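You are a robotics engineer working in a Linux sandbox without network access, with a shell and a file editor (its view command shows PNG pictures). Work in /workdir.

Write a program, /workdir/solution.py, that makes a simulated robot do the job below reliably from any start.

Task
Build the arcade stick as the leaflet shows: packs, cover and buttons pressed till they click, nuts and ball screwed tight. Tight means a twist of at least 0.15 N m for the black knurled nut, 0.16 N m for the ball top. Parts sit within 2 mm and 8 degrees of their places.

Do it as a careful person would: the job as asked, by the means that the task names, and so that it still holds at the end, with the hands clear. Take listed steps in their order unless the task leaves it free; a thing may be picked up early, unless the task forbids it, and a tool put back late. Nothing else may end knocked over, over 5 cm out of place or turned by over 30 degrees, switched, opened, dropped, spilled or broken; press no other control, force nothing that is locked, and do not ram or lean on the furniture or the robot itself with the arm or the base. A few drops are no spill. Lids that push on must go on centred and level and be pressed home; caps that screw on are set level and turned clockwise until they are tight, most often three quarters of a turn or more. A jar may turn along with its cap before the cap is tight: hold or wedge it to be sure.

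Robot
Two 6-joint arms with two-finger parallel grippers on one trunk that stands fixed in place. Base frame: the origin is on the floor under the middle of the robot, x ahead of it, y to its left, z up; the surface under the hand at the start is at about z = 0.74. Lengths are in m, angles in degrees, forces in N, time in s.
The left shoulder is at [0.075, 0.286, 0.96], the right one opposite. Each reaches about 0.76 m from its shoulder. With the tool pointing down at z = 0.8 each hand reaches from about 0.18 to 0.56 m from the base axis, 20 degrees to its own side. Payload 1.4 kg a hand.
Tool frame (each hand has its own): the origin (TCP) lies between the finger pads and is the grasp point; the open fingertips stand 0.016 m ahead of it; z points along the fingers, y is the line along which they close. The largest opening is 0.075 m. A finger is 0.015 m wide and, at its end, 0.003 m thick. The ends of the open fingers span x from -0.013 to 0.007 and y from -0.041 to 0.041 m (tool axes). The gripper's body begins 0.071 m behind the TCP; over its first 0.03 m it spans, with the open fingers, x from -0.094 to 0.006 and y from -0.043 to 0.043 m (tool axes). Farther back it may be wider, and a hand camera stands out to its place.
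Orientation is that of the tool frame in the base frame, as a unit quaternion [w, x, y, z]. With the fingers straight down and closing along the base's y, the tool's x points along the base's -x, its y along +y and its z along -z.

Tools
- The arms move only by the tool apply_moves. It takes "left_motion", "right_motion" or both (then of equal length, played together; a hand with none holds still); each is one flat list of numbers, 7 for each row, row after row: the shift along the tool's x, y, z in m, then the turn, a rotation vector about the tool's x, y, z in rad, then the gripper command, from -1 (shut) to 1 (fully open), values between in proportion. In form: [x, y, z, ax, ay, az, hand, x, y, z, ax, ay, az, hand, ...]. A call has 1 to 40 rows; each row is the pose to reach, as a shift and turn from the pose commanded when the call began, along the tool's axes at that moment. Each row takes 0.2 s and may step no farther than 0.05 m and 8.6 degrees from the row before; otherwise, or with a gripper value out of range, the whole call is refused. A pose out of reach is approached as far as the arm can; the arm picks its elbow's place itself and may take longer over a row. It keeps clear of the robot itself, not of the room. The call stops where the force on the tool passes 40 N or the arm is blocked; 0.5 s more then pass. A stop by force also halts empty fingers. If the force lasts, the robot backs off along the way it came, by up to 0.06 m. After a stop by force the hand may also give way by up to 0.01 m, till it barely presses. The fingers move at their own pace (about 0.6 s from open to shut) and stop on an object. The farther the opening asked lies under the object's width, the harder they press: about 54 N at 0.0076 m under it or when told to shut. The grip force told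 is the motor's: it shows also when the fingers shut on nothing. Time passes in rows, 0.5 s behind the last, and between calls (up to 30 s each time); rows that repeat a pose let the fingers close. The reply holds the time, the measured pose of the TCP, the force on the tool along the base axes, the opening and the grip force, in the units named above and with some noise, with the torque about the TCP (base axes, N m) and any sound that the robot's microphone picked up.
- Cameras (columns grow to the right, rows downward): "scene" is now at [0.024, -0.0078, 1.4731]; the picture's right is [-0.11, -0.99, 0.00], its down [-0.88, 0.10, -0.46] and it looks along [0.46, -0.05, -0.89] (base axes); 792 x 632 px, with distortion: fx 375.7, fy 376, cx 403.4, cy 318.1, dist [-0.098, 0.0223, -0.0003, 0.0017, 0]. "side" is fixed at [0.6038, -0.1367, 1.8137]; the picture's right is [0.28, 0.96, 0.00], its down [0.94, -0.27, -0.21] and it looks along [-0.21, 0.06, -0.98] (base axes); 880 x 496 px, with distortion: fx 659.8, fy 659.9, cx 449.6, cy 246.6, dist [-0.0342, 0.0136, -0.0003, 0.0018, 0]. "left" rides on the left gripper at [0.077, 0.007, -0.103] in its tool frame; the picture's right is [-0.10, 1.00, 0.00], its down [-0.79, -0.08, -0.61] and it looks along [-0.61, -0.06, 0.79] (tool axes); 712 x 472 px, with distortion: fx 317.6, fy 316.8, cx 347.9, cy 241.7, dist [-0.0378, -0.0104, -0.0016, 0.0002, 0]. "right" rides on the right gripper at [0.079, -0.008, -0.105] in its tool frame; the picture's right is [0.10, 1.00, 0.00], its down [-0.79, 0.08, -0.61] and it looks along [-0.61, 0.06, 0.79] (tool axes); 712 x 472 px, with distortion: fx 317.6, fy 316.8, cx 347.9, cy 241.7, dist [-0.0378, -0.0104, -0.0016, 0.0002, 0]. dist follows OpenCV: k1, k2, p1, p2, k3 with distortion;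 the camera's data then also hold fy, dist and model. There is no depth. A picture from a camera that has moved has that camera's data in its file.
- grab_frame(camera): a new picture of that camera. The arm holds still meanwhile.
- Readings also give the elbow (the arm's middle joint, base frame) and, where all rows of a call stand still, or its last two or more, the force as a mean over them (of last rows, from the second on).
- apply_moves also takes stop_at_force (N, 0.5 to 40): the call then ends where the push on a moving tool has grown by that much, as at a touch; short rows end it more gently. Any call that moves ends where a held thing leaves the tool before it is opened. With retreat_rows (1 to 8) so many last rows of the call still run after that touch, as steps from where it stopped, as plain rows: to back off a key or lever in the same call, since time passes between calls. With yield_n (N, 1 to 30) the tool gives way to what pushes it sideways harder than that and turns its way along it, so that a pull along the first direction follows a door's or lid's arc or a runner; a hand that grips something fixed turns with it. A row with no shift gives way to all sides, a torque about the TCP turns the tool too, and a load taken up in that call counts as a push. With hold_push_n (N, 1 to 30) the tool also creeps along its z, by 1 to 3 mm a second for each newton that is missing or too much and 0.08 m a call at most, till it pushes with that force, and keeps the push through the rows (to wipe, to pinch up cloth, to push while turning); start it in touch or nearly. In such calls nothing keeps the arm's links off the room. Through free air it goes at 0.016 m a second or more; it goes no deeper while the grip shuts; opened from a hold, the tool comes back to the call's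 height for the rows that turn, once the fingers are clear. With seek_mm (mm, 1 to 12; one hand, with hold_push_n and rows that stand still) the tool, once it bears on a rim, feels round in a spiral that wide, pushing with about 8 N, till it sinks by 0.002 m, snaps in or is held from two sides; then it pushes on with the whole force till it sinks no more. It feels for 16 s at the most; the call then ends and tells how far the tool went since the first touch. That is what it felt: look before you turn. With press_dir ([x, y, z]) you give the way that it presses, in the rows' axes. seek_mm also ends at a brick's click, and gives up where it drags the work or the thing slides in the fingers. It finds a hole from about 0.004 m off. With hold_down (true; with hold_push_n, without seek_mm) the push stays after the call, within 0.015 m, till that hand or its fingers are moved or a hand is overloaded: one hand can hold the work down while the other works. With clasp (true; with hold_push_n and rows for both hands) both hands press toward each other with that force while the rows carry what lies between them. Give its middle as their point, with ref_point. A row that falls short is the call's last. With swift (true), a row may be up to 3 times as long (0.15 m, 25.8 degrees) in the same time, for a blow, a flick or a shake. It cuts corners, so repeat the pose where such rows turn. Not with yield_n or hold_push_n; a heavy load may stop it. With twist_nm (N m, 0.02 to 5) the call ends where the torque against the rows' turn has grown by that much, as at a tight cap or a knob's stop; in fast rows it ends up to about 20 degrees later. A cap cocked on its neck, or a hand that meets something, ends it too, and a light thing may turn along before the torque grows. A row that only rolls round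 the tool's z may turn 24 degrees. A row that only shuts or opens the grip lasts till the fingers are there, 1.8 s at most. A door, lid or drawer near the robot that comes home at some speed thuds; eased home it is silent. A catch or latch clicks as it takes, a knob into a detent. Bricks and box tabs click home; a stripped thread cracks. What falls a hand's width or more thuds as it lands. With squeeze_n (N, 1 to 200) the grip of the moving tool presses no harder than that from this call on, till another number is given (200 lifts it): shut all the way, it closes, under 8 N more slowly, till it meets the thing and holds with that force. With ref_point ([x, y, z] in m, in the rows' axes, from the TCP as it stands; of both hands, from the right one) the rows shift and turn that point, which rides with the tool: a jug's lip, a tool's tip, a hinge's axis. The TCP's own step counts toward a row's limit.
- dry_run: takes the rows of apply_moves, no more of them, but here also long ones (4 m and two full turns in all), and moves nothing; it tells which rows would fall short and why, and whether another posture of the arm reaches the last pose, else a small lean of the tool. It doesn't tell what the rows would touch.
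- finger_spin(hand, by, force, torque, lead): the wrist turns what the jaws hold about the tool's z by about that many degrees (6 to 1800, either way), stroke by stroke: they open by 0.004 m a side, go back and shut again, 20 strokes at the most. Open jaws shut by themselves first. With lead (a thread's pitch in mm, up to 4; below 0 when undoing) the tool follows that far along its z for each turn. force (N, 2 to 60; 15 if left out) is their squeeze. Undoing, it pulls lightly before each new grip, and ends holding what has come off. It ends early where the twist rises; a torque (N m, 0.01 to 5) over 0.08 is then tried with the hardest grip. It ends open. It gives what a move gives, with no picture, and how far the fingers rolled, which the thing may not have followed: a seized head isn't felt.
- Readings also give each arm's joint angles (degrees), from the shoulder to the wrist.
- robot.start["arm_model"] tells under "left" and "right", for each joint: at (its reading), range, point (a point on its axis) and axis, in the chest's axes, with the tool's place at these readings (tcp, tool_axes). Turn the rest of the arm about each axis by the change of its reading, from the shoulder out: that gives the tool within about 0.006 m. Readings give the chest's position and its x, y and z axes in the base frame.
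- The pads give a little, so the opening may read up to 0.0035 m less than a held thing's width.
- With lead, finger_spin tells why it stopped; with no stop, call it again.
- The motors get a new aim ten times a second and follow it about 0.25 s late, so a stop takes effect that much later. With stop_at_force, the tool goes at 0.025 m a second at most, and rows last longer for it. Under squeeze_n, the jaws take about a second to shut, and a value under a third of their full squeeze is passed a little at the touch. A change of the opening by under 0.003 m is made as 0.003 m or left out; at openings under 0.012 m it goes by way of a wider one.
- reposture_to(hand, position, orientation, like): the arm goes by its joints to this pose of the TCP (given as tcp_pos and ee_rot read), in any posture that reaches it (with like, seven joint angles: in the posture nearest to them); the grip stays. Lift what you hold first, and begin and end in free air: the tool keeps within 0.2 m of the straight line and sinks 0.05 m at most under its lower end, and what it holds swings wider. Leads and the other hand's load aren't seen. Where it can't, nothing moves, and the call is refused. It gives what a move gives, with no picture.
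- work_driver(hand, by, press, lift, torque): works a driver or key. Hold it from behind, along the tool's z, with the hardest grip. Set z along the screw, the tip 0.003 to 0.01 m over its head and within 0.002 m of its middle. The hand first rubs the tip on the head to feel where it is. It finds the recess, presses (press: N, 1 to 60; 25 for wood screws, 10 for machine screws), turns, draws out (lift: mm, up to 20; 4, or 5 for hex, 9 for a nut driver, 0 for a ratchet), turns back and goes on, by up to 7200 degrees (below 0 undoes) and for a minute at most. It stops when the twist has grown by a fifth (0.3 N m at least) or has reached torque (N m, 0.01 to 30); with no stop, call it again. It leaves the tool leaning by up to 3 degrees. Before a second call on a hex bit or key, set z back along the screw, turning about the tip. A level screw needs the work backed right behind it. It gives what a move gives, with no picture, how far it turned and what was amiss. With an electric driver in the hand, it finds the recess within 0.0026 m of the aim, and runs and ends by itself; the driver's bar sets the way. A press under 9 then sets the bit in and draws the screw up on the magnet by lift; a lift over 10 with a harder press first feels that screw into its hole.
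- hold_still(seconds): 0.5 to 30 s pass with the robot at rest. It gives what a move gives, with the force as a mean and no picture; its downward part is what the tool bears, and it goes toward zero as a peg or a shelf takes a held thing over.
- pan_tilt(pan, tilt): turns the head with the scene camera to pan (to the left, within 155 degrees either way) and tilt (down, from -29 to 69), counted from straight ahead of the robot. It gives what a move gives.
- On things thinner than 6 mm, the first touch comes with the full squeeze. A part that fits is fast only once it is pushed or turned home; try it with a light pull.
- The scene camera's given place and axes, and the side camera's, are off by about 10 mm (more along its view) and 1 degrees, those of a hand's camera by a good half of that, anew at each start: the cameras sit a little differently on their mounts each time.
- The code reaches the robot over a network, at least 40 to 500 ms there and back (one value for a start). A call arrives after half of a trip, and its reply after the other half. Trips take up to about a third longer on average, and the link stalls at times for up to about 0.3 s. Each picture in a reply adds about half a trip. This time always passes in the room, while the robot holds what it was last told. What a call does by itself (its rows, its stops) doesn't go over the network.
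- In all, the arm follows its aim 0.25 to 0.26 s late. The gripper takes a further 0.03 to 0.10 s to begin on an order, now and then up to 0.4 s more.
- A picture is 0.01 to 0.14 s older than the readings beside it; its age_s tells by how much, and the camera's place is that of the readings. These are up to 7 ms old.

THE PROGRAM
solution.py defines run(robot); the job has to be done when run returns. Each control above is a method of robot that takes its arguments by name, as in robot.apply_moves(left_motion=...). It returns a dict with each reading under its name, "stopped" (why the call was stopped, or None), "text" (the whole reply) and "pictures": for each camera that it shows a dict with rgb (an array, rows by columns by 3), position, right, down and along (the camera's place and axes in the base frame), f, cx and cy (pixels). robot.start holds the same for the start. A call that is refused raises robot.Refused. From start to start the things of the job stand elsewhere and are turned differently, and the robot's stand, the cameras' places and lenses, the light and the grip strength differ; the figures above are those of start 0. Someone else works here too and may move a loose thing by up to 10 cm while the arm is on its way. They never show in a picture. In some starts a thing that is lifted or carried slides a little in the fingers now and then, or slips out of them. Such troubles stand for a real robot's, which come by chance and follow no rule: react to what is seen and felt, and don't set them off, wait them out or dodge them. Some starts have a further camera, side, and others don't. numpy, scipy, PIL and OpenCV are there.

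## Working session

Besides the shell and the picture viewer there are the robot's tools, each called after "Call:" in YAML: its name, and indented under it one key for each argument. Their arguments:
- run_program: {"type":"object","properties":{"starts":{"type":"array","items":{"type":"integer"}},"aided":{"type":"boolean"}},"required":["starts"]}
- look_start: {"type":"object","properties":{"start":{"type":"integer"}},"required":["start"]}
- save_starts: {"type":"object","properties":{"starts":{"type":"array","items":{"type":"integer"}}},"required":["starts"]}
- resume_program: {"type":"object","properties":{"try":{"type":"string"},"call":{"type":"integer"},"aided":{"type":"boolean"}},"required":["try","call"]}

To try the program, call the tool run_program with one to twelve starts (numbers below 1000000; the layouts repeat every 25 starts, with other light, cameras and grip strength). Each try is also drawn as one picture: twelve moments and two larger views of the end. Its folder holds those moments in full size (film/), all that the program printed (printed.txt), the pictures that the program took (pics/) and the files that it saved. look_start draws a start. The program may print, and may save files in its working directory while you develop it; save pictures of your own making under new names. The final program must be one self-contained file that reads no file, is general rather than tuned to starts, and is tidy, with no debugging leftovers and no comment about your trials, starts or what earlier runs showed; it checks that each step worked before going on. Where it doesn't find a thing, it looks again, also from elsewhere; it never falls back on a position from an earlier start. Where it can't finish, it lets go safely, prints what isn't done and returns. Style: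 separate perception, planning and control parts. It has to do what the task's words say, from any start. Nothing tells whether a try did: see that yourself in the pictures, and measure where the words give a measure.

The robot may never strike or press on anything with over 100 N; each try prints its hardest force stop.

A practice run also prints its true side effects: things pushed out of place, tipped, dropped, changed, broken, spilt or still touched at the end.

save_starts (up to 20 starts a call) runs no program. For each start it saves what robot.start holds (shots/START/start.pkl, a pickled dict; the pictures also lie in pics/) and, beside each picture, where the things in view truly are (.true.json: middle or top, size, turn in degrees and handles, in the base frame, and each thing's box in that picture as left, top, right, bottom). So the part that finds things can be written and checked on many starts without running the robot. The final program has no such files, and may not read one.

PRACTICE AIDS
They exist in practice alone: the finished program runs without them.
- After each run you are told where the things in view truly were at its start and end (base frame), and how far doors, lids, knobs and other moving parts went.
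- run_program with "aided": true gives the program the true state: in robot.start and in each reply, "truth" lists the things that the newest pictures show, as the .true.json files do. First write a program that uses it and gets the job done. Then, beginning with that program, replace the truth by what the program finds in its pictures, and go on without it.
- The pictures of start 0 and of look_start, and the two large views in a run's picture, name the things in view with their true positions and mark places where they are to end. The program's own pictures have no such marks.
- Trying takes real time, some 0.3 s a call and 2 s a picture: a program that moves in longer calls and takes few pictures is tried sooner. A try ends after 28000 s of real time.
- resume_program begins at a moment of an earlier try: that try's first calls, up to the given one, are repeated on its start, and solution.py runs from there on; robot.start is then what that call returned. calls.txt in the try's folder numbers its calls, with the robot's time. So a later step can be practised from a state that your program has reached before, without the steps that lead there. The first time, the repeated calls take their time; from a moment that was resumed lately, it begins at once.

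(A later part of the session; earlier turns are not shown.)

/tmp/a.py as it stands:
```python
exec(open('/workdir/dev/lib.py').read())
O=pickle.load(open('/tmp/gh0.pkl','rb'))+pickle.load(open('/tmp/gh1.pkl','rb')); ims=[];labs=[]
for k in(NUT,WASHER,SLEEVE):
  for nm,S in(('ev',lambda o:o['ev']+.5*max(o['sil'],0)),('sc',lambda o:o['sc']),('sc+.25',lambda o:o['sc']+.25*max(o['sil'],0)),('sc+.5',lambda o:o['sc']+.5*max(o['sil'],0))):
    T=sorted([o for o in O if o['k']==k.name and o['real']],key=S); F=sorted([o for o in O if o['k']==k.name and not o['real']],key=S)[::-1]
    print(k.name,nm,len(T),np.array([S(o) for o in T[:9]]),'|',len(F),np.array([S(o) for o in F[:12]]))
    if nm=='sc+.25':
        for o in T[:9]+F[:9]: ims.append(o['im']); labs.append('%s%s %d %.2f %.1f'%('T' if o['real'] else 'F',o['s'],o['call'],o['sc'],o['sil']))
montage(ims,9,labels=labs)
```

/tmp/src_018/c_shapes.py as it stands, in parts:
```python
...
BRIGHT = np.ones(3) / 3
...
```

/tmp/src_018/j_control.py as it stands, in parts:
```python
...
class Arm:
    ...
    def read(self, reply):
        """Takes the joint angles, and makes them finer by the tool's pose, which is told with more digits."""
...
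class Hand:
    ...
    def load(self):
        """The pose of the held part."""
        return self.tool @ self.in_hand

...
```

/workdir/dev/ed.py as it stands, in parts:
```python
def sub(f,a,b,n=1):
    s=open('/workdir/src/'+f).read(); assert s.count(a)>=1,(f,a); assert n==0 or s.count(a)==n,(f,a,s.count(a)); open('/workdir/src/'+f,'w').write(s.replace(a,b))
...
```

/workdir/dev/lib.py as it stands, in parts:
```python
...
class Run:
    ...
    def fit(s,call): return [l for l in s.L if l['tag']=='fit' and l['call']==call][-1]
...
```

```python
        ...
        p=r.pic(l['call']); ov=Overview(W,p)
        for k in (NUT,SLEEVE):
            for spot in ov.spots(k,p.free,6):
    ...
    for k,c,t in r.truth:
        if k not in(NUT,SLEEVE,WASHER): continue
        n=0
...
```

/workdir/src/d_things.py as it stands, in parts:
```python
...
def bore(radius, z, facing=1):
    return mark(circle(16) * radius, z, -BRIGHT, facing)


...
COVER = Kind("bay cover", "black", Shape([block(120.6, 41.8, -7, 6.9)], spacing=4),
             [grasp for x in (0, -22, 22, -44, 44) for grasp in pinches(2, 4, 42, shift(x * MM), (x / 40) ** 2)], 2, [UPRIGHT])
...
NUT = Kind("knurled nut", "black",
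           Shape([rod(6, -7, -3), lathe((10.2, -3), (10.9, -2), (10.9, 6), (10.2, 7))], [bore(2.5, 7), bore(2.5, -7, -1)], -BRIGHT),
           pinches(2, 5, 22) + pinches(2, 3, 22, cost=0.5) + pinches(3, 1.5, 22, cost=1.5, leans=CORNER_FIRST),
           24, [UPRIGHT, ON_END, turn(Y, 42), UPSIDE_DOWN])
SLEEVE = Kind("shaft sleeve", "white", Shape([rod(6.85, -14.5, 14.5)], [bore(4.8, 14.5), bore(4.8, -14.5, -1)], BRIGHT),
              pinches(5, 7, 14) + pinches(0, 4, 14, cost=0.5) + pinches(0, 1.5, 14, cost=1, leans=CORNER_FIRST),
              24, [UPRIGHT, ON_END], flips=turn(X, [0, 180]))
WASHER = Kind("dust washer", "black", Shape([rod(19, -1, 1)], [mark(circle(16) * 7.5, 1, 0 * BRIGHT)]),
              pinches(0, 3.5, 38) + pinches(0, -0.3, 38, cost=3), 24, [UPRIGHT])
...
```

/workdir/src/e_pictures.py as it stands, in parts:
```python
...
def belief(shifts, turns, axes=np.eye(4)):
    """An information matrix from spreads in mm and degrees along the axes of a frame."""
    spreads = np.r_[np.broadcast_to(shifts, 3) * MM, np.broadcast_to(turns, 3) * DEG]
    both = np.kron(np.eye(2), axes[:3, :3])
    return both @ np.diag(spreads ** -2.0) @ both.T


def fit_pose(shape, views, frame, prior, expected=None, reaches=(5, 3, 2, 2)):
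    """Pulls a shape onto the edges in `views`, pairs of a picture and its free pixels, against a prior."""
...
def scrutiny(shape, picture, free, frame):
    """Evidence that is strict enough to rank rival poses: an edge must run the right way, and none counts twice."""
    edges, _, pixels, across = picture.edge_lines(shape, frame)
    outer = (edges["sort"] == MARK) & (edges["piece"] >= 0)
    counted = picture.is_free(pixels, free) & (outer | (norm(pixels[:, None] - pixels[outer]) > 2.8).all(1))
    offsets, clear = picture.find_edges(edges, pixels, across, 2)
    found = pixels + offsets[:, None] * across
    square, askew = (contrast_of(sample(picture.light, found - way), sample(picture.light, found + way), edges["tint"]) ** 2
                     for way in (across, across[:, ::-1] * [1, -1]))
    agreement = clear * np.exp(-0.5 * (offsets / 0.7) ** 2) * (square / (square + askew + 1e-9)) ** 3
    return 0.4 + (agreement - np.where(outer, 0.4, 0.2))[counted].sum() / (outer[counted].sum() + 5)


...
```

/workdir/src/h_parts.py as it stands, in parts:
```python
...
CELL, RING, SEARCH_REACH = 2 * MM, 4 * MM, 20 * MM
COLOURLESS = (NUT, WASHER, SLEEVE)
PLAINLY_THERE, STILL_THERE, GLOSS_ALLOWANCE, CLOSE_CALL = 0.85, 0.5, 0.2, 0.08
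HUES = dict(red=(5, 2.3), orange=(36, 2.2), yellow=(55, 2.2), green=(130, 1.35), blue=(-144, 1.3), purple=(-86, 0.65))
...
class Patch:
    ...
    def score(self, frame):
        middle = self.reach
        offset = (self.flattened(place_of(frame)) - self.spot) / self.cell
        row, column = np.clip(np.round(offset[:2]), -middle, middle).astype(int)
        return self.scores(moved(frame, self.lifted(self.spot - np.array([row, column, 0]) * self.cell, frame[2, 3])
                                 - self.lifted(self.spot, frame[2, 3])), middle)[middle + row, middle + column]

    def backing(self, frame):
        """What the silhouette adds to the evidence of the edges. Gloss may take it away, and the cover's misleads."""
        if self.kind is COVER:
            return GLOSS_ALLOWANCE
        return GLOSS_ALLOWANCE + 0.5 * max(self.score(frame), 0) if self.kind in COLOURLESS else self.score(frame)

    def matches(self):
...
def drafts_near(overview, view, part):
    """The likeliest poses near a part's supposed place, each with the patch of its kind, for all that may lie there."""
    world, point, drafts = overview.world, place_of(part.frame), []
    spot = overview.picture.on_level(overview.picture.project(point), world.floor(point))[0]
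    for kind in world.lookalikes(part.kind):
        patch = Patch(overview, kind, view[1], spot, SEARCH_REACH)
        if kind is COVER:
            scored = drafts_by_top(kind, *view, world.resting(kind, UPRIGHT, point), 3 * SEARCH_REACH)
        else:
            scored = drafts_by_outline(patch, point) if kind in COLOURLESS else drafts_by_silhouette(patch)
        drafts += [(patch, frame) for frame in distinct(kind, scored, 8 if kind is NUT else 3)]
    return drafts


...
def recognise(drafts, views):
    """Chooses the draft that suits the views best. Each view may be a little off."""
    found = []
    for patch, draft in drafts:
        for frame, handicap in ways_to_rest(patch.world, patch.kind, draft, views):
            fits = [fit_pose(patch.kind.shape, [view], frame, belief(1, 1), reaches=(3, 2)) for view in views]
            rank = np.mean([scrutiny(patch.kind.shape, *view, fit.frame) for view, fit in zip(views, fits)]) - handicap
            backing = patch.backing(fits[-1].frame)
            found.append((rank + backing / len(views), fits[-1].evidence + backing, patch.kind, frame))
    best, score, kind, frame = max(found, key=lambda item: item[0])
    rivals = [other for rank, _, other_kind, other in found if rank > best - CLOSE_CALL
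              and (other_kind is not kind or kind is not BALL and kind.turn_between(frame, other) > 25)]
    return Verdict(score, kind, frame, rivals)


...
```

View /workdir/v/a.png

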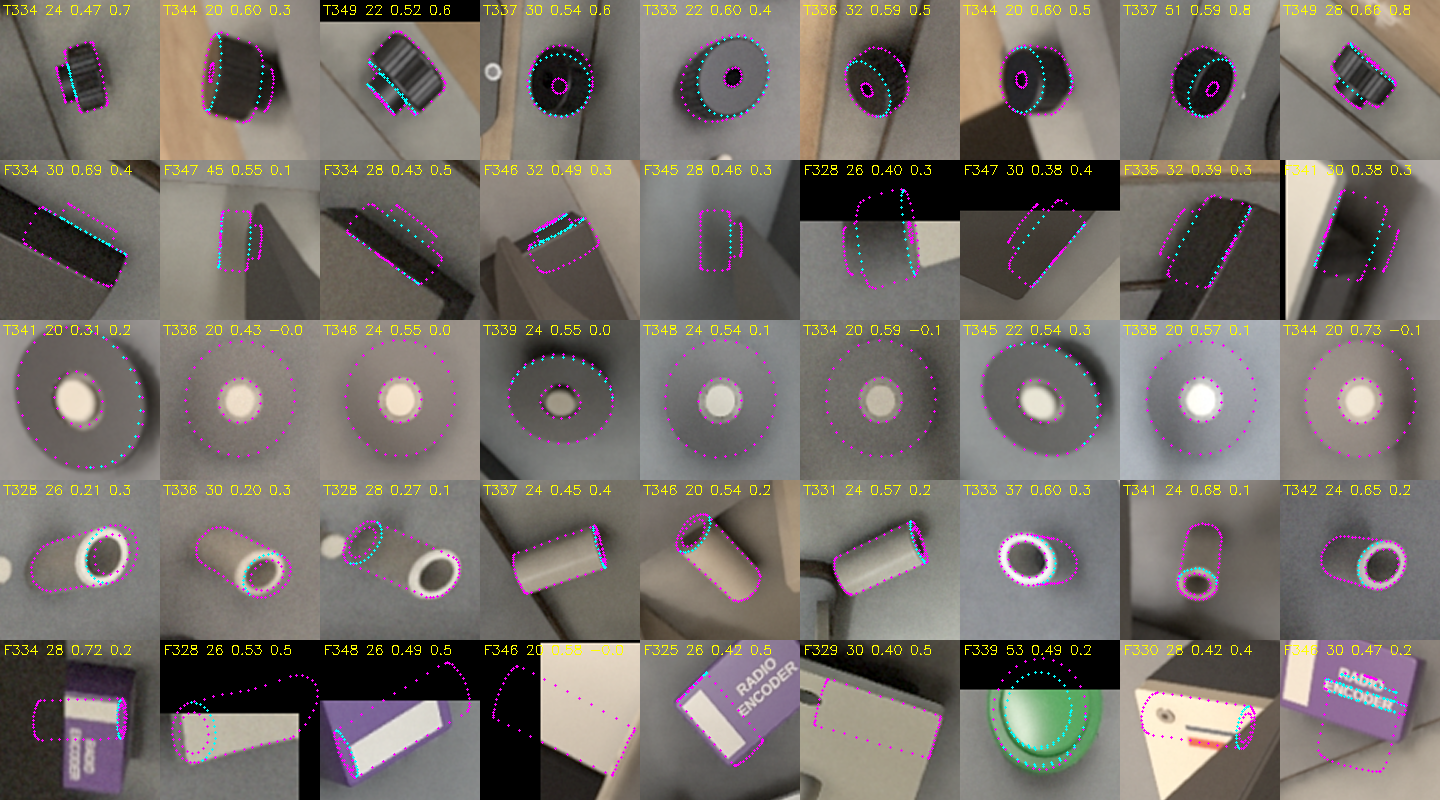

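```bash
cd /workdir; cp /tmp/gh0.pkl /tmp/gi0.pkl; cp /tmp/gh1.pkl /tmp/gi1.pkl; cat > /tmp/e.py <<'E'
exec(open('dev/ed.py').read())
sub('d_things.py','[bore(4.8, 14.5), bore(4.8, -14.5, -1)], BRIGHT),','[bore(4.8, 14.5), bore(4.8, -14.5, -1)]),')
E
python3 /tmp/e.py; sed -e 's/for k in (NUT,SLEEVE):/for k in (SLEEVE,):/; s/if k not in(NUT,SLEEVE,WASHER)/if k is not SLEEVE/' dev/t_ghost.py > /tmp/g.py;  bash dev/p2.sh /tmp/g.py; sed -i 's/for k in(NUT,WASHER,SLEEVE)/for k in(SLEEVE,)/' /tmp/a.py; python3 /tmp/a.py
```

```text
41 67.39275622367859
54 91.07679891586304
shaft sleeve ev 31 [0.79 0.84 0.89 0.91 0.95 0.97 0.98 1.02 1.02] | 64 [0.96 0.89 0.87 0.81 0.79 0.78 0.75 0.72 0.7  0.69 0.65 0.65]
shaft sleeve sc 31 [0.47 0.51 0.55 0.61 0.61 0.62 0.64 0.69 0.69] | 64 [0.56 0.52 0.52 0.51 0.49 0.48 0.47 0.44 0.43 0.42 0.42 0.42]
shaft sleeve sc+.25 31 [0.57 0.67 0.69 0.71 0.73 0.75 0.76 0.77 0.81] | 64 [0.66 0.61 0.61 0.61 0.6  0.56 0.54 0.5  0.5  0.49 0.48 0.48]
shaft sleeve sc+.5 31 [0.67 0.73 0.77 0.77 0.84 0.86 0.86 0.88 0.9 ] | 64 [0.8  0.73 0.72 0.68 0.68 0.66 0.66 0.6  0.59 0.56 0.56 0.55]
```

View /workdir/v/a.png

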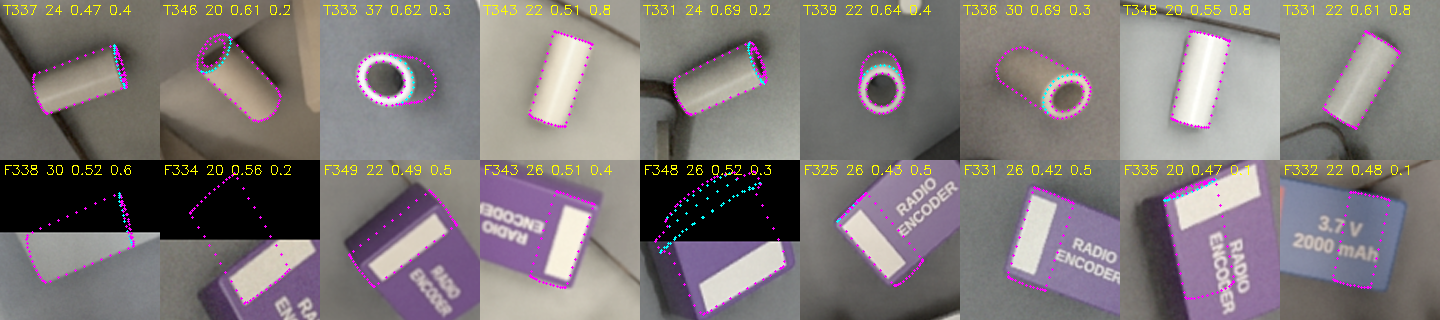

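```bash
cd /workdir; cat > /tmp/e.py <<'E'
exec(open('dev/ed.py').read())
sub('e_pictures.py','''    return 0.4 + (agreement - np.where(outer, 0.4, 0.2))[counted].sum() / (outer[counted].sum() + 5)''',
'''    shown = outer[counted].sum()
    return min(0.4, 0.5 * shown / outer.sum()) + (agreement - np.where(outer, 0.4, 0.2))[counted].sum() / (shown + 5)''')
sub('h_parts.py','''            fits = [fit_pose(patch.kind.shape, [view], frame, belief(1, 1), reaches=(3, 2)) for view in views]
            rank = np.mean([scrutiny(patch.kind.shape, *view, fit.frame) for view, fit in zip(views, fits)]) - handicap
            backing = patch.backing(fits[-1].frame)
            found.append((rank + backing / len(views), fits[-1].evidence + backing, patch.kind, frame))
''','''            eased = [fit_pose(patch.kind.shape, [view], frame, belief(1, 1), reaches=(3, 2)).frame for view in views]
            scores = [scrutiny(patch.kind.shape, *view, own) for view, own in zip(views, eased)]
            scores[-1] += patch.backing(eased[-1])
            found.append((np.mean(scores) - handicap, scores[-1], patch.kind, frame))
''')
sub('h_parts.py','''        if self.kind is COVER:
            return GLOSS_ALLOWANCE
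        return GLOSS_ALLOWANCE + 0.5 * max(self.score(frame), 0) if self.kind in COLOURLESS else self.score(frame)
''','''        allowance, weight = GLOSS_ALLOWANCES.get(self.kind, (0, 1))
        return allowance + weight * max(self.score(frame), 0)
''')
sub('h_parts.py','PLAINLY_THERE, STILL_THERE, GLOSS_ALLOWANCE, CLOSE_CALL = 0.85, 0.5, 0.2, 0.08','PLAINLY_THERE, STILL_THERE, CLOSE_CALL = 0.75, 0.5, 0.08\nGLOSS_ALLOWANCES = {NUT: (0.1, 0.5), SLEEVE: (0.1, 0.5), WASHER: (0.25, 0.5), COVER: (0.2, 0)}')
sub('h_parts.py','\nCOLOURLESS = (NUT, WASHER, SLEEVE)','')
sub('h_parts.py','if kind in COLOURLESS else','if kind in GLOSS_ALLOWANCES else')
E
python3 /tmp/e.py; cat > /tmp/sum.py <<'E'
import pickle,numpy as np
np.set_printoptions(precision=2,suppress=True,linewidth=190)
O=pickle.load(open('/tmp/replay0.pkl','rb'))+pickle.load(open('/tmp/replay1.pkl','rb'))
for k in sorted({o['was'] for o in O}):
    R=[o for o in O if o['real'] and o['true']==k]; A=[o for o in O if not o['real'] and o['was']==k and o['listed']<16]
    print(k,len(R),'bad',sum(o['bad'] for o in R),'v1',np.sort([o['score'] for o in R if o['views']<2])[:7],'v2+',np.sort([o['score'] for o in R if o['views']>1])[:5],'absent',np.sort([o['score'] for o in A])[::-1][:5])
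E
(bash dev/p2.sh dev/t_replay.py 014 '.' > /tmp/rep.txt; python3 /tmp/sum.py >> /tmp/rep.txt) ; cat /tmp/rep.txt
```

```text
Still running in the background as job /tmp/bash_jobs.1000/98f137737520 (pid 8980).
```

```bash
cd /workdir; cat src/i_planning.py
```

```text
# ======================================================================================================================
# Planning
# ======================================================================================================================

HOVER = 0.035
FINGER_GAP, RELEASE_GAP = 5 * MM, 2.5 * MM
AMPLE_ROOM = 0.02
REGRASP_COST = 6.0
STROKE_STEP, LONGEST_STROKE, STROKE_GAP = 5.0, 170, 7 * MM
PARKED = np.array([-40, 10, 90, 80, 90, -15.0])
TRUNK_PROBES = np.array([sphere for sphere in hand_spheres(0.06) if sphere[2] < -0.03 or sphere[2] > 0.012])


def room_for(frames, spheres, obstacles):
    """For each pose of a set of spheres: the least room beyond each obstacle's margin, and to anything but surfaces."""
    centres, radii = carry(frames, spheres[:, :3]).reshape(-1, 3), np.tile(spheres[:, 3], len(frames))
    owners = np.repeat(np.arange(len(frames)), len(spheres))
    room, elbow_room = np.full((2, len(frames)), AMPLE_ROOM)
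    if not len(frames):
        return room, elbow_room
    low, high = centres - radii[:, None], centres + radii[:, None]
    lowest, highest = low.min(0), high.max(0)
    for obstacle in obstacles:
        start, end = obstacle.low - obstacle.margin - AMPLE_ROOM, obstacle.high + obstacle.margin + AMPLE_ROOM
        if (lowest > end).any() or (highest < start).any():
            continue
        near = np.flatnonzero(low[:, 2] < end[2])
        near = near[((low[near] < end) & (high[near] > start)).all(1)]
        left = obstacle.shape.distance(carry(obstacle.inward, centres[near])) - radii[near] - obstacle.margin
        np.minimum.at(room, owners[near], left)
        if not obstacle.is_surface:
            np.minimum.at(elbow_room, owners[near], left)
    return room, elbow_room


def strain(joints):
    """A cost that grows toward the joints' ends and toward a stretched arm, and is infinite beyond them."""
    margins = np.minimum(joints - JOINT_LIMITS[:, 0], JOINT_LIMITS[:, 1] - joints)
    margins[..., 2] -= 22
    cost = (np.clip(1 - margins / 20, 0, None) ** 2).sum(-1)
    return np.where(margins.min(-1) > 3, cost, np.inf)


def part_spheres(kind):
    corners = kind.shape.corners
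    corners = corners[::3] if kind.is_round else np.vstack([corners, kind.shape.edges["point"][::4]])
    return np.c_[corners, np.full(len(corners), 1 * MM)]


@dataclass
class Choice:
    """A pose, or a run of poses, for a hand."""
    hand: str
    tool: np.ndarray
    cost: float


@dataclass
class Grasp(Choice):
    width: float
    opening: float
    skew: float

    def is_like(self, hand, tools):
        distance, angle = gap(self.tool, tools)
        return (self.hand == hand) & (distance < 0.012) & (angle < 17)


def cost_of(choice):
    return choice.cost


class Planner:
    """Chooses poses and paths for one hand."""

    def __init__(self, world, calibration):
        self.world, self.calibration, self.hand = world, calibration, calibration.hand
        self.trunk = [Obstacle(CHEST, np.eye(4), 15 * MM), Obstacle(SHOULDER, pose(place=shoulder_of(self.hand)), 14 * MM)]

    def trunk_room(self, joints):
        return room_for(chain(self.hand, joints)[0], TRUNK_PROBES, self.trunk)[0]

    def reach_costs(self, tools):
        joints = self.calibration.joints(tools, exact=False)
        costs = strain(joints)
        near = np.flatnonzero(np.isfinite(costs) & (place_of(tools @ shift(z=-0.1))[:, 0] < 0.32))
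        room = self.trunk_room(joints[near])
        costs[near] += np.where(room > 0, np.clip(1 - room / 0.01, 0, None) ** 2, np.inf)
        return costs

    def pose_costs(self, tools, opening, obstacles, hover=HOVER):
        """What it costs to come down to each pose from above with the fingers that far apart."""
        costs = np.where(axis_of(tools)[:, 2] < -0.45, 0.0, np.inf)
        for lift in (0, hover):
            alive = np.flatnonzero(np.isfinite(costs))
            costs[alive] += self.reach_costs(moved(tools[alive], lift * Z)) / 2
        spheres = hand_spheres(opening)
        for lift, chosen in ((0, spheres[[0, 3, -1]]), (0, spheres), (hover / 2, spheres), (hover, spheres)):
            alive = np.flatnonzero(np.isfinite(costs))
            room, elbow_room = room_for(moved(tools[alive], lift * Z), chosen, obstacles)
            crowding = 3 * np.clip(1 - elbow_room / 0.008, 0, None) ** 2 * (chosen is spheres) / (1 + 2 * (lift > 0))
            costs[alive] += np.where(room > 0, crowding, np.inf)
        return costs + (angle_between(axis_of(tools), -Z) / 35) ** 2 + 4 * axis_of(tools, 1)[:, 2] ** 2

    def grasp_costs(self, kind, frame, obstacles, grasps=None, widths=None, finger_gap=FINGER_GAP, stroke=0, favoured=None):
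        """For each grasp of a part at this pose: the cost and the tool's pose at the best spin.

        The hand is to be able to turn the part clockwise from there by `stroke` spins. Poses like that of the
        `favoured` grasp are cheaper.
        """
        grasps, widths = (kind.grasps, kind.widths) if grasps is None else (grasps, widths)
        tools = (frame @ kind.spins)[:, None] @ grasps
        costs = np.empty(tools.shape[:2])
        for width in np.unique(widths):
            chosen = widths == width
            costs[:, chosen] = self.pose_costs(tools[:, chosen].reshape(-1, 4, 4), width + 2 * finger_gap,
                                               obstacles).reshape(len(tools), -1)
        costs = np.mean([np.roll(costs, spins, 0) for spins in range(stroke + 1)], 0)
        if favoured is not None:
            costs += np.where(favoured.is_like(self.hand, tools), gap(tools, favoured.tool)[1] / 30, 2.5)
        best, columns = costs.argmin(0), np.arange(len(grasps))
        return costs[best, columns], tools[best, columns]

    def raised(self, joints, lift):
        """The posture that much higher: straight up where that is in reach, else tipped back at the shoulder."""
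        tool = chain(self.hand, joints)[0]
        higher = solve_joints(self.hand, moved(tool, lift * Z))
        if strain(higher) < strain(joints) + 0.5:
            return higher
        return joints - np.eye(6)[1] * lift / max(0.2, norm((place_of(tool) - shoulder_of(self.hand))[:2])) / DEG

    def path(self, start, goal, spheres, but=None):
        """Joint postures from one to another, over whatever lies between."""
        obstacles, best = self.world.obstacles(self.hand, but), None
        for lift in (0, 0.02, 0.04, 0.06, 0.09, 0.12, 0.16, 0.2):
            first, last = self.raised(start, lift), self.raised(goal, lift)
            count = int(abs(last - first).max() / 1.5) + 2
            postures = np.linspace(first, last, count)
            room = np.minimum(room_for(self.calibration.tool(postures), spheres, obstacles)[0], self.trunk_room(postures) + 0.01)
            wanted = np.minimum(0.015, np.minimum(room[0] + 0.002 * np.arange(count), room[-1] + 0.002 * np.arange(count)[::-1]))
            shortfall = (np.maximum(wanted, 0.004) - 0.001 - room).max()
            if best is None or shortfall < best[0]:
                best = shortfall, lift, first, last
            if shortfall <= 0:
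                break
        _, lift, first, last = best
        return [first, last, goal] if lift else [goal]

    def practice_views(self, joints, count):
        """Postures that differ widely and all show the case, in a handy order."""
        yaw, pitch, lean, side, distance = grid(np.arange(0, 360, 20), range(-20, 51, 14), (-22, 0, 22), (-0.08, 0, 0.08), (0.2, 0.26)).T
        attitudes, eye = tool_pose(np.zeros(3), yaw, pitch) @ turn(X, lean), place_of(self.calibration.mount())
        sights = eye + np.outer(distance, [-np.sin(17 * DEG), 0, np.cos(17 * DEG)])
        targets = carry(self.world.case, np.outer(side, Y) - 0.01 * X)
        tools = moved(attitudes, targets - (attitudes[:, :3, :3] @ sights[..., None])[..., 0])
        postures = self.calibration.joints(tools, exact=False)
        usable = (self.reach_costs(tools) < 0.5) & (angle_between(place_of(tools @ pose(place=eye)) - targets, Z) < 42)
        spheres = hand_spheres(FULL_OPENING) + [0, 0, 0, 0.02]
        postures = postures[usable][room_for(tools[usable], spheres, self.world.obstacles(self.hand))[0] > 0.015]
        scaled = postures / [20, 25, 25, 30, 15, 60]
        chosen = [norm(scaled - scaled.mean(0)).argmin()]
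        while len(chosen) < count:
            chosen.append(norm(scaled[:, None] - scaled[chosen]).min(1).argmax())
        tour = [joints]
        while chosen:
            tour.append(postures[chosen.pop(int(abs(postures[chosen] - tour[-1]).max(1).argmin()))])
        return tour[1:]

    def cheapest_with_room(self, tools, costs, joints, spheres, room, but=None):
        """The poses in reach that leave this much room, cheapest first, and their costs with the way there."""
        costs = costs + self.reach_costs(tools)
        costs += np.nan_to_num(abs(self.calibration.joints(tools, exact=False) - joints).max(1)) / 120
        order = np.argsort(costs)[:min(400, np.isfinite(costs).sum())]
        order = order[room_for(tools[order], spheres, self.world.obstacles(self.hand, but))[0] > room]
        return tools[order], costs[order]

    def viewpoint(self, target, joints, distance, slant, toward=Z, avoid=(), but=None):
        """A pose from which the hand's camera sees a point at a slant to `toward`, and not as the eyes in `avoid` did."""
        yaw, pitch, ahead, scale = grid(np.arange(0, 360, 15), np.arange(-22.5, 76, 7.5), (9, 17, 25), (1, 1.25, 1.6)).T
        attitudes, eye = tool_pose(np.zeros(3), yaw, pitch), place_of(self.calibration.mount())
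        sights = eye + (distance * scale)[:, None] * np.c_[-np.sin(ahead * DEG), 0 * ahead, np.cos(ahead * DEG)]
        tools = moved(attitudes, target - (attitudes[:, :3, :3] @ sights[..., None])[..., 0])
        backs = place_of(tools @ pose(place=eye)) - target
        costs = ((angle_between(backs, toward) - slant) / 15) ** 2 + 3 * (scale - 1) + abs(ahead - 17) / 40
        for other in avoid:
            costs += 6 * np.exp(-(angle_between(backs, other - target) / 35) ** 2)
        tools, costs = self.cheapest_with_room(tools, costs, joints, hand_spheres(FULL_OPENING), 0.012, but)
        if not len(tools):
            return Choice(self.hand, None, np.inf)
        lines = target + (place_of(tools @ pose(place=eye))[:, None] - target) * np.linspace(0.08, 0.9, 14)[:, None]
        room = room_for(pose(place=lines.reshape(-1, 3)), np.zeros((1, 4)), self.world.obstacles(self.hand, but))[0]
        costs += 8 * np.clip(1 - room.reshape(-1, 14).min(1) / 0.008, 0, 2)
        return Choice(self.hand, tools[costs.argmin()], costs.min())

    def showing_pose(self, in_hand, joints, spheres):
        """A pose, low in front of the robot, in which the underside of a held part faces the other arm."""
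        side = SIDES[self.hand]
        x, z, yaw, pitch, roll = grid((0.3, 0.36), (0.87, 0.9), range(0, 360, 15), range(15, 91, 15), range(-90, 181, 45)).T
        tools = tool_pose(np.c_[x, np.full(len(x), 0.03 * side), z], yaw, pitch) @ turn(Z, roll)
        costs = (angle_between(-axis_of(tools @ in_hand), [0, -side, -0.25]) / 15) ** 2 + z / 0.05
        costs[axis_of(tools)[:, 1] * side > 0.1] = np.inf
        tools, costs = self.cheapest_with_room(tools, costs, joints, spheres, 0.015)
        return Choice(self.hand, tools[costs.argmin()], costs.min()) if len(tools) else Choice(self.hand, None, np.inf)

    def pressing_pose(self, part, joints):
        """A pose in which the shut fingertips touch the middle of a part's top."""
        top = place_of(part.frame) + part.kind.shape.corners[:, 2].max() * Z
        tools = tool_pose(top, *grid(np.arange(0, 360, 15), np.arange(-45, 46, 7.5)).T) @ shift(0, 0, -FINGERTIP)
        costs = self.pose_costs(moved(tools, 4 * MM * Z), 0, self.world.obstacles(self.hand, part), 0.02)
        costs += (angle_between(axis_of(tools), -Z) / 20) ** 2
        costs += np.nan_to_num(abs(self.calibration.joints(tools, exact=False) - joints).max(1)) / 60
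        return Choice(self.hand, tools[costs.argmin()], costs.min())

    def turning_costs(self, tools, opening, part):
        """The fingertips may pass things closely; the rest of the hand swings wider and is given more room."""
        spheres = hand_spheres(opening)
        spheres[:, 3] += np.interp(spheres[:, 2], (-8 * MM, 10 * MM), (3 * MM, -1 * MM))
        room = room_for(tools, spheres, self.world.obstacles(self.hand, part))[0]
        return np.where(room > 0, self.reach_costs(tools), np.inf)

    def first_stroke(self, part, frame, in_hand, opening):
        """The poses through which a part that is at `frame` can be turned clockwise in the grasp that brought it."""
        tools = frame @ turn(Z, -np.arange(0, 220, STROKE_STEP)) @ inverse(in_hand)
        return tools[:max(2, np.argmin(np.r_[np.isfinite(self.turning_costs(tools, opening, part)), False]))]

    def best_stroke(self, part, thread):
        """The poses of a clockwise sweep of the fingers round a mounted part, where there is most room for it."""
        best, point = Choice(self.hand, None, np.inf), place_of(part.frame) + thread.height * MM * Z
        for lean in (0, 7.5, -7.5, 15, -15, 22.5, -22.5, 30, -30, 37.5):
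            tools = pose(place=point) @ turn(Z, -np.arange(0, 720, STROKE_STEP)) @ pinch(thread.bite, 180 - lean)
            costs = self.turning_costs(tools, thread.width * MM + 2 * STROKE_GAP, part) + self.reach_costs(moved(tools, 0.025 * Z))
            edges = np.flatnonzero(np.diff(np.r_[False, np.isfinite(costs), False])).reshape(-1, 2)
            for start, end in edges[np.diff(edges)[:, 0] > 5]:
                cost = 1000 / (STROKE_STEP * (end - start - 1)) + costs[start:end].mean() / 2 + abs(lean) / 15
                spare = max(0, int(end - start - LONGEST_STROKE / STROKE_STEP) // 2)
                best = min(best, Choice(self.hand, tools[start + spare:end - spare], cost), key=cost_of)
        return best


class Route:
    """How a part gets to its seat: at once, or by being set down on the mat and taken again in another grasp."""

    def __init__(self, world, planners, part, step):
        self.world, self.planners, self.part, self.kind, self.step = world, planners, part, part.kind, step
        self.seat_costs, self.stations, self.tables, self.values = {}, None, {}, None

    def obstacles(self, hand):
        return self.world.obstacles(hand, self.part)

    def at_seat(self, hand, grasps=None, widths=None):
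        stroke = 3 if isinstance(self.step.fastening, Thread) else 0
        costs, tools = map(np.array, zip(*[
            self.planners[hand].grasp_costs(self.kind, self.world.case @ arrival, self.obstacles(hand), grasps, widths,
                                            RELEASE_GAP, stroke) for arrival in self.step.arrivals()]))
        costs = 1.5 * costs + np.array(self.step.tilts)[:, None] / 3
        best, columns = costs.argmin(0), np.arange(costs.shape[1])
        return costs[best, columns], tools[best, columns]

    def free_spots(self):
        """Roomy places on the mat, within easy reach of either hand or of both."""
        half = self.kind.shape.corners.max(0)[:2].min()
        spots = grid(*(np.arange(low + half + 0.012, high - half - 0.011, 0.012) for low, high in MAT_AREA.T), [0.0])
        spots = carry(self.world.bench, spots) * [1, 1, 0] + (MAT_TOP + 0.004) * Z
        upright = [obstacle for obstacle in self.world.obstacles(but=self.part) if obstacle.shape not in (MAT, TABLE)]
        room = np.min([obstacle.shape.distance(carry(obstacle.inward, spots)) for obstacle in upright], 0) - half
        base = np.where(room > 0.012, 3 * np.clip(1 - room / 0.05, 0, None) ** 2, np.inf)
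        base += norm(spots - place_of(self.part.frame)) + norm(spots - place_of(self.world.case @ self.step.seat))
        reach = [((norm((spots - shoulder_of(hand))[:, :2]) - 0.4) / 0.08) ** 2 for hand in SIDES]
        chosen = []
        for costs in (sum(reach), *reach, sum(reach), *reach):
            costs = costs + base + sum(np.where(norm(spots - spot) < 0.06, np.inf, 0) for spot in chosen)
            if np.isfinite(costs.min()):
                chosen.append(spots[costs.argmin()])
        return chosen

    def find_stations(self):
        """Resting poses on the mat, each with what is left to do from there."""
        kind, frames, risks = self.kind, [], []
        overturned = angle_between(axis_of(self.part.frame), Z) > 15
        for spot, (index, rest) in itertools.product(self.free_spots(), enumerate(kind.rests)):
            up = axis_of(rest)[2]
            if index == 0 or overturned and up > -0.99:
                yaws = [0] if index == 0 and kind.is_round else np.arange(0, kind.period if index == 0 else 360, 30)
                frames += [self.world.resting(kind, turn(Z, yaw) @ rest, spot) for yaw in yaws]
                risks += [1.5 * bool(index)] * len(yaws)
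        frames, risks = np.reshape(frames, (-1, 4, 4)), np.array(risks)
        fits = room_for(frames, part_spheres(kind), self.world.obstacles(but=self.part))[1] > 0.005
        fits &= room_for(moved(frames, 0.01 * Z), part_spheres(kind), self.world.obstacles(but=self.part))[0] > 0.005
        self.stations, risks = frames[fits], risks[fits]
        self.tables = {hand: np.reshape([planner.grasp_costs(kind, frame, self.obstacles(hand))[0] for frame in self.stations],
                                        (-1, len(kind.grasps))) for hand, planner in self.planners.items()}
        self.values = np.full(len(self.stations), np.inf)
        for _ in range(4):
            self.values = REGRASP_COST + risks + np.min([(table + kind.costs + self.costs_to_go(hand)).min(1)
                                                         for hand, table in self.tables.items()], 0)

    def costs_to_go(self, hand):
        if hand not in self.seat_costs:
            self.seat_costs[hand] = self.at_seat(hand)[0]
        if self.stations is None or not len(self.stations):
            return self.seat_costs[hand]
        return np.minimum(self.seat_costs[hand], (self.tables[hand] + self.values[:, None]).min(0))

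    def grasp(self, favoured=None):
        """The best first grasp, or None. Where none fits, the fingers open less, or shut askew and so turn the part."""
        for finger_gap, skews in ((FINGER_GAP, [0]), (RELEASE_GAP, [0]), *((FINGER_GAP, [-skew, skew]) for skew in (15, 30, 45, 60))):
            picks = [(hand, skew, *planner.grasp_costs(self.kind, about(place_of(self.part.frame), turn(Z, skew)) @ self.part.frame,
                                                       self.world.obstacles(hand, None if skew else self.part),
                                                       finger_gap=finger_gap, favoured=favoured))
                     for hand, planner in self.planners.items() for skew in skews]
            picks = [pick for pick in picks if np.isfinite(pick[2]).any()]
            while picks:
                best = min((self.best_of(*pick, finger_gap) for pick in picks), key=cost_of)
                if best.cost < REGRASP_COST + 1 or self.stations is not None:
                    if np.isfinite(best.cost):
                        return best
                    break
                self.find_stations()
        return None

    def best_of(self, hand, skew, costs, tools, finger_gap):
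        """Of one hand's grasps, the one with the cheapest way on."""
        costs = costs + self.kind.costs + self.costs_to_go(hand)
        best = costs.argmin()
        width = self.kind.widths[best]
        return Grasp(hand, tools[best], costs[best], width, width + 2 * finger_gap, skew)

    def to_seat(self, hand, grasp, width):
        (cost,), (tool,) = self.at_seat(hand, grasp[None], np.array([width]))
        return Choice(hand, tool, cost)

    def to_station(self, hand, grasp, width):
        if self.stations is None:
            self.find_stations()
        best = Choice(hand, None, np.inf)
        for frame, value in sorted(zip(self.stations, np.minimum(self.values, 100)), key=lambda item: item[1]):
            if value < best.cost:
                (cost,), (tool,) = self.planners[hand].grasp_costs(self.kind, moved(frame, 1.5 * MM * Z), self.obstacles(hand),
                                                                   grasp[None], np.array([width]), RELEASE_GAP)
                best = min(best, Choice(hand, tool, cost + value), key=cost_of)
        return best

    def to_mat(self, hand, spheres):
        """A pose low over the mat in which to let go of the part, however it is held."""
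        attitudes = tool_pose(np.zeros(3), *grid(np.arange(0, 360, 30), np.arange(-30, 46, 15)).T)
        depths = (spheres[:, 3] - carry(attitudes, spheres[:, :3])[..., 2]).max(1) + 2 * MM
        tools = products(pose(place=np.array(self.free_spots()) * [1, 1, 0] + MAT_TOP * Z), moved(attitudes, np.outer(depths, Z)))
        costs = self.planners[hand].reach_costs(tools) + angle_between(axis_of(tools), -Z) / 30
        costs[room_for(tools, spheres, self.obstacles(hand))[0] < 0] = np.inf
        return Choice(hand, tools[costs.argmin()], costs.min())
```

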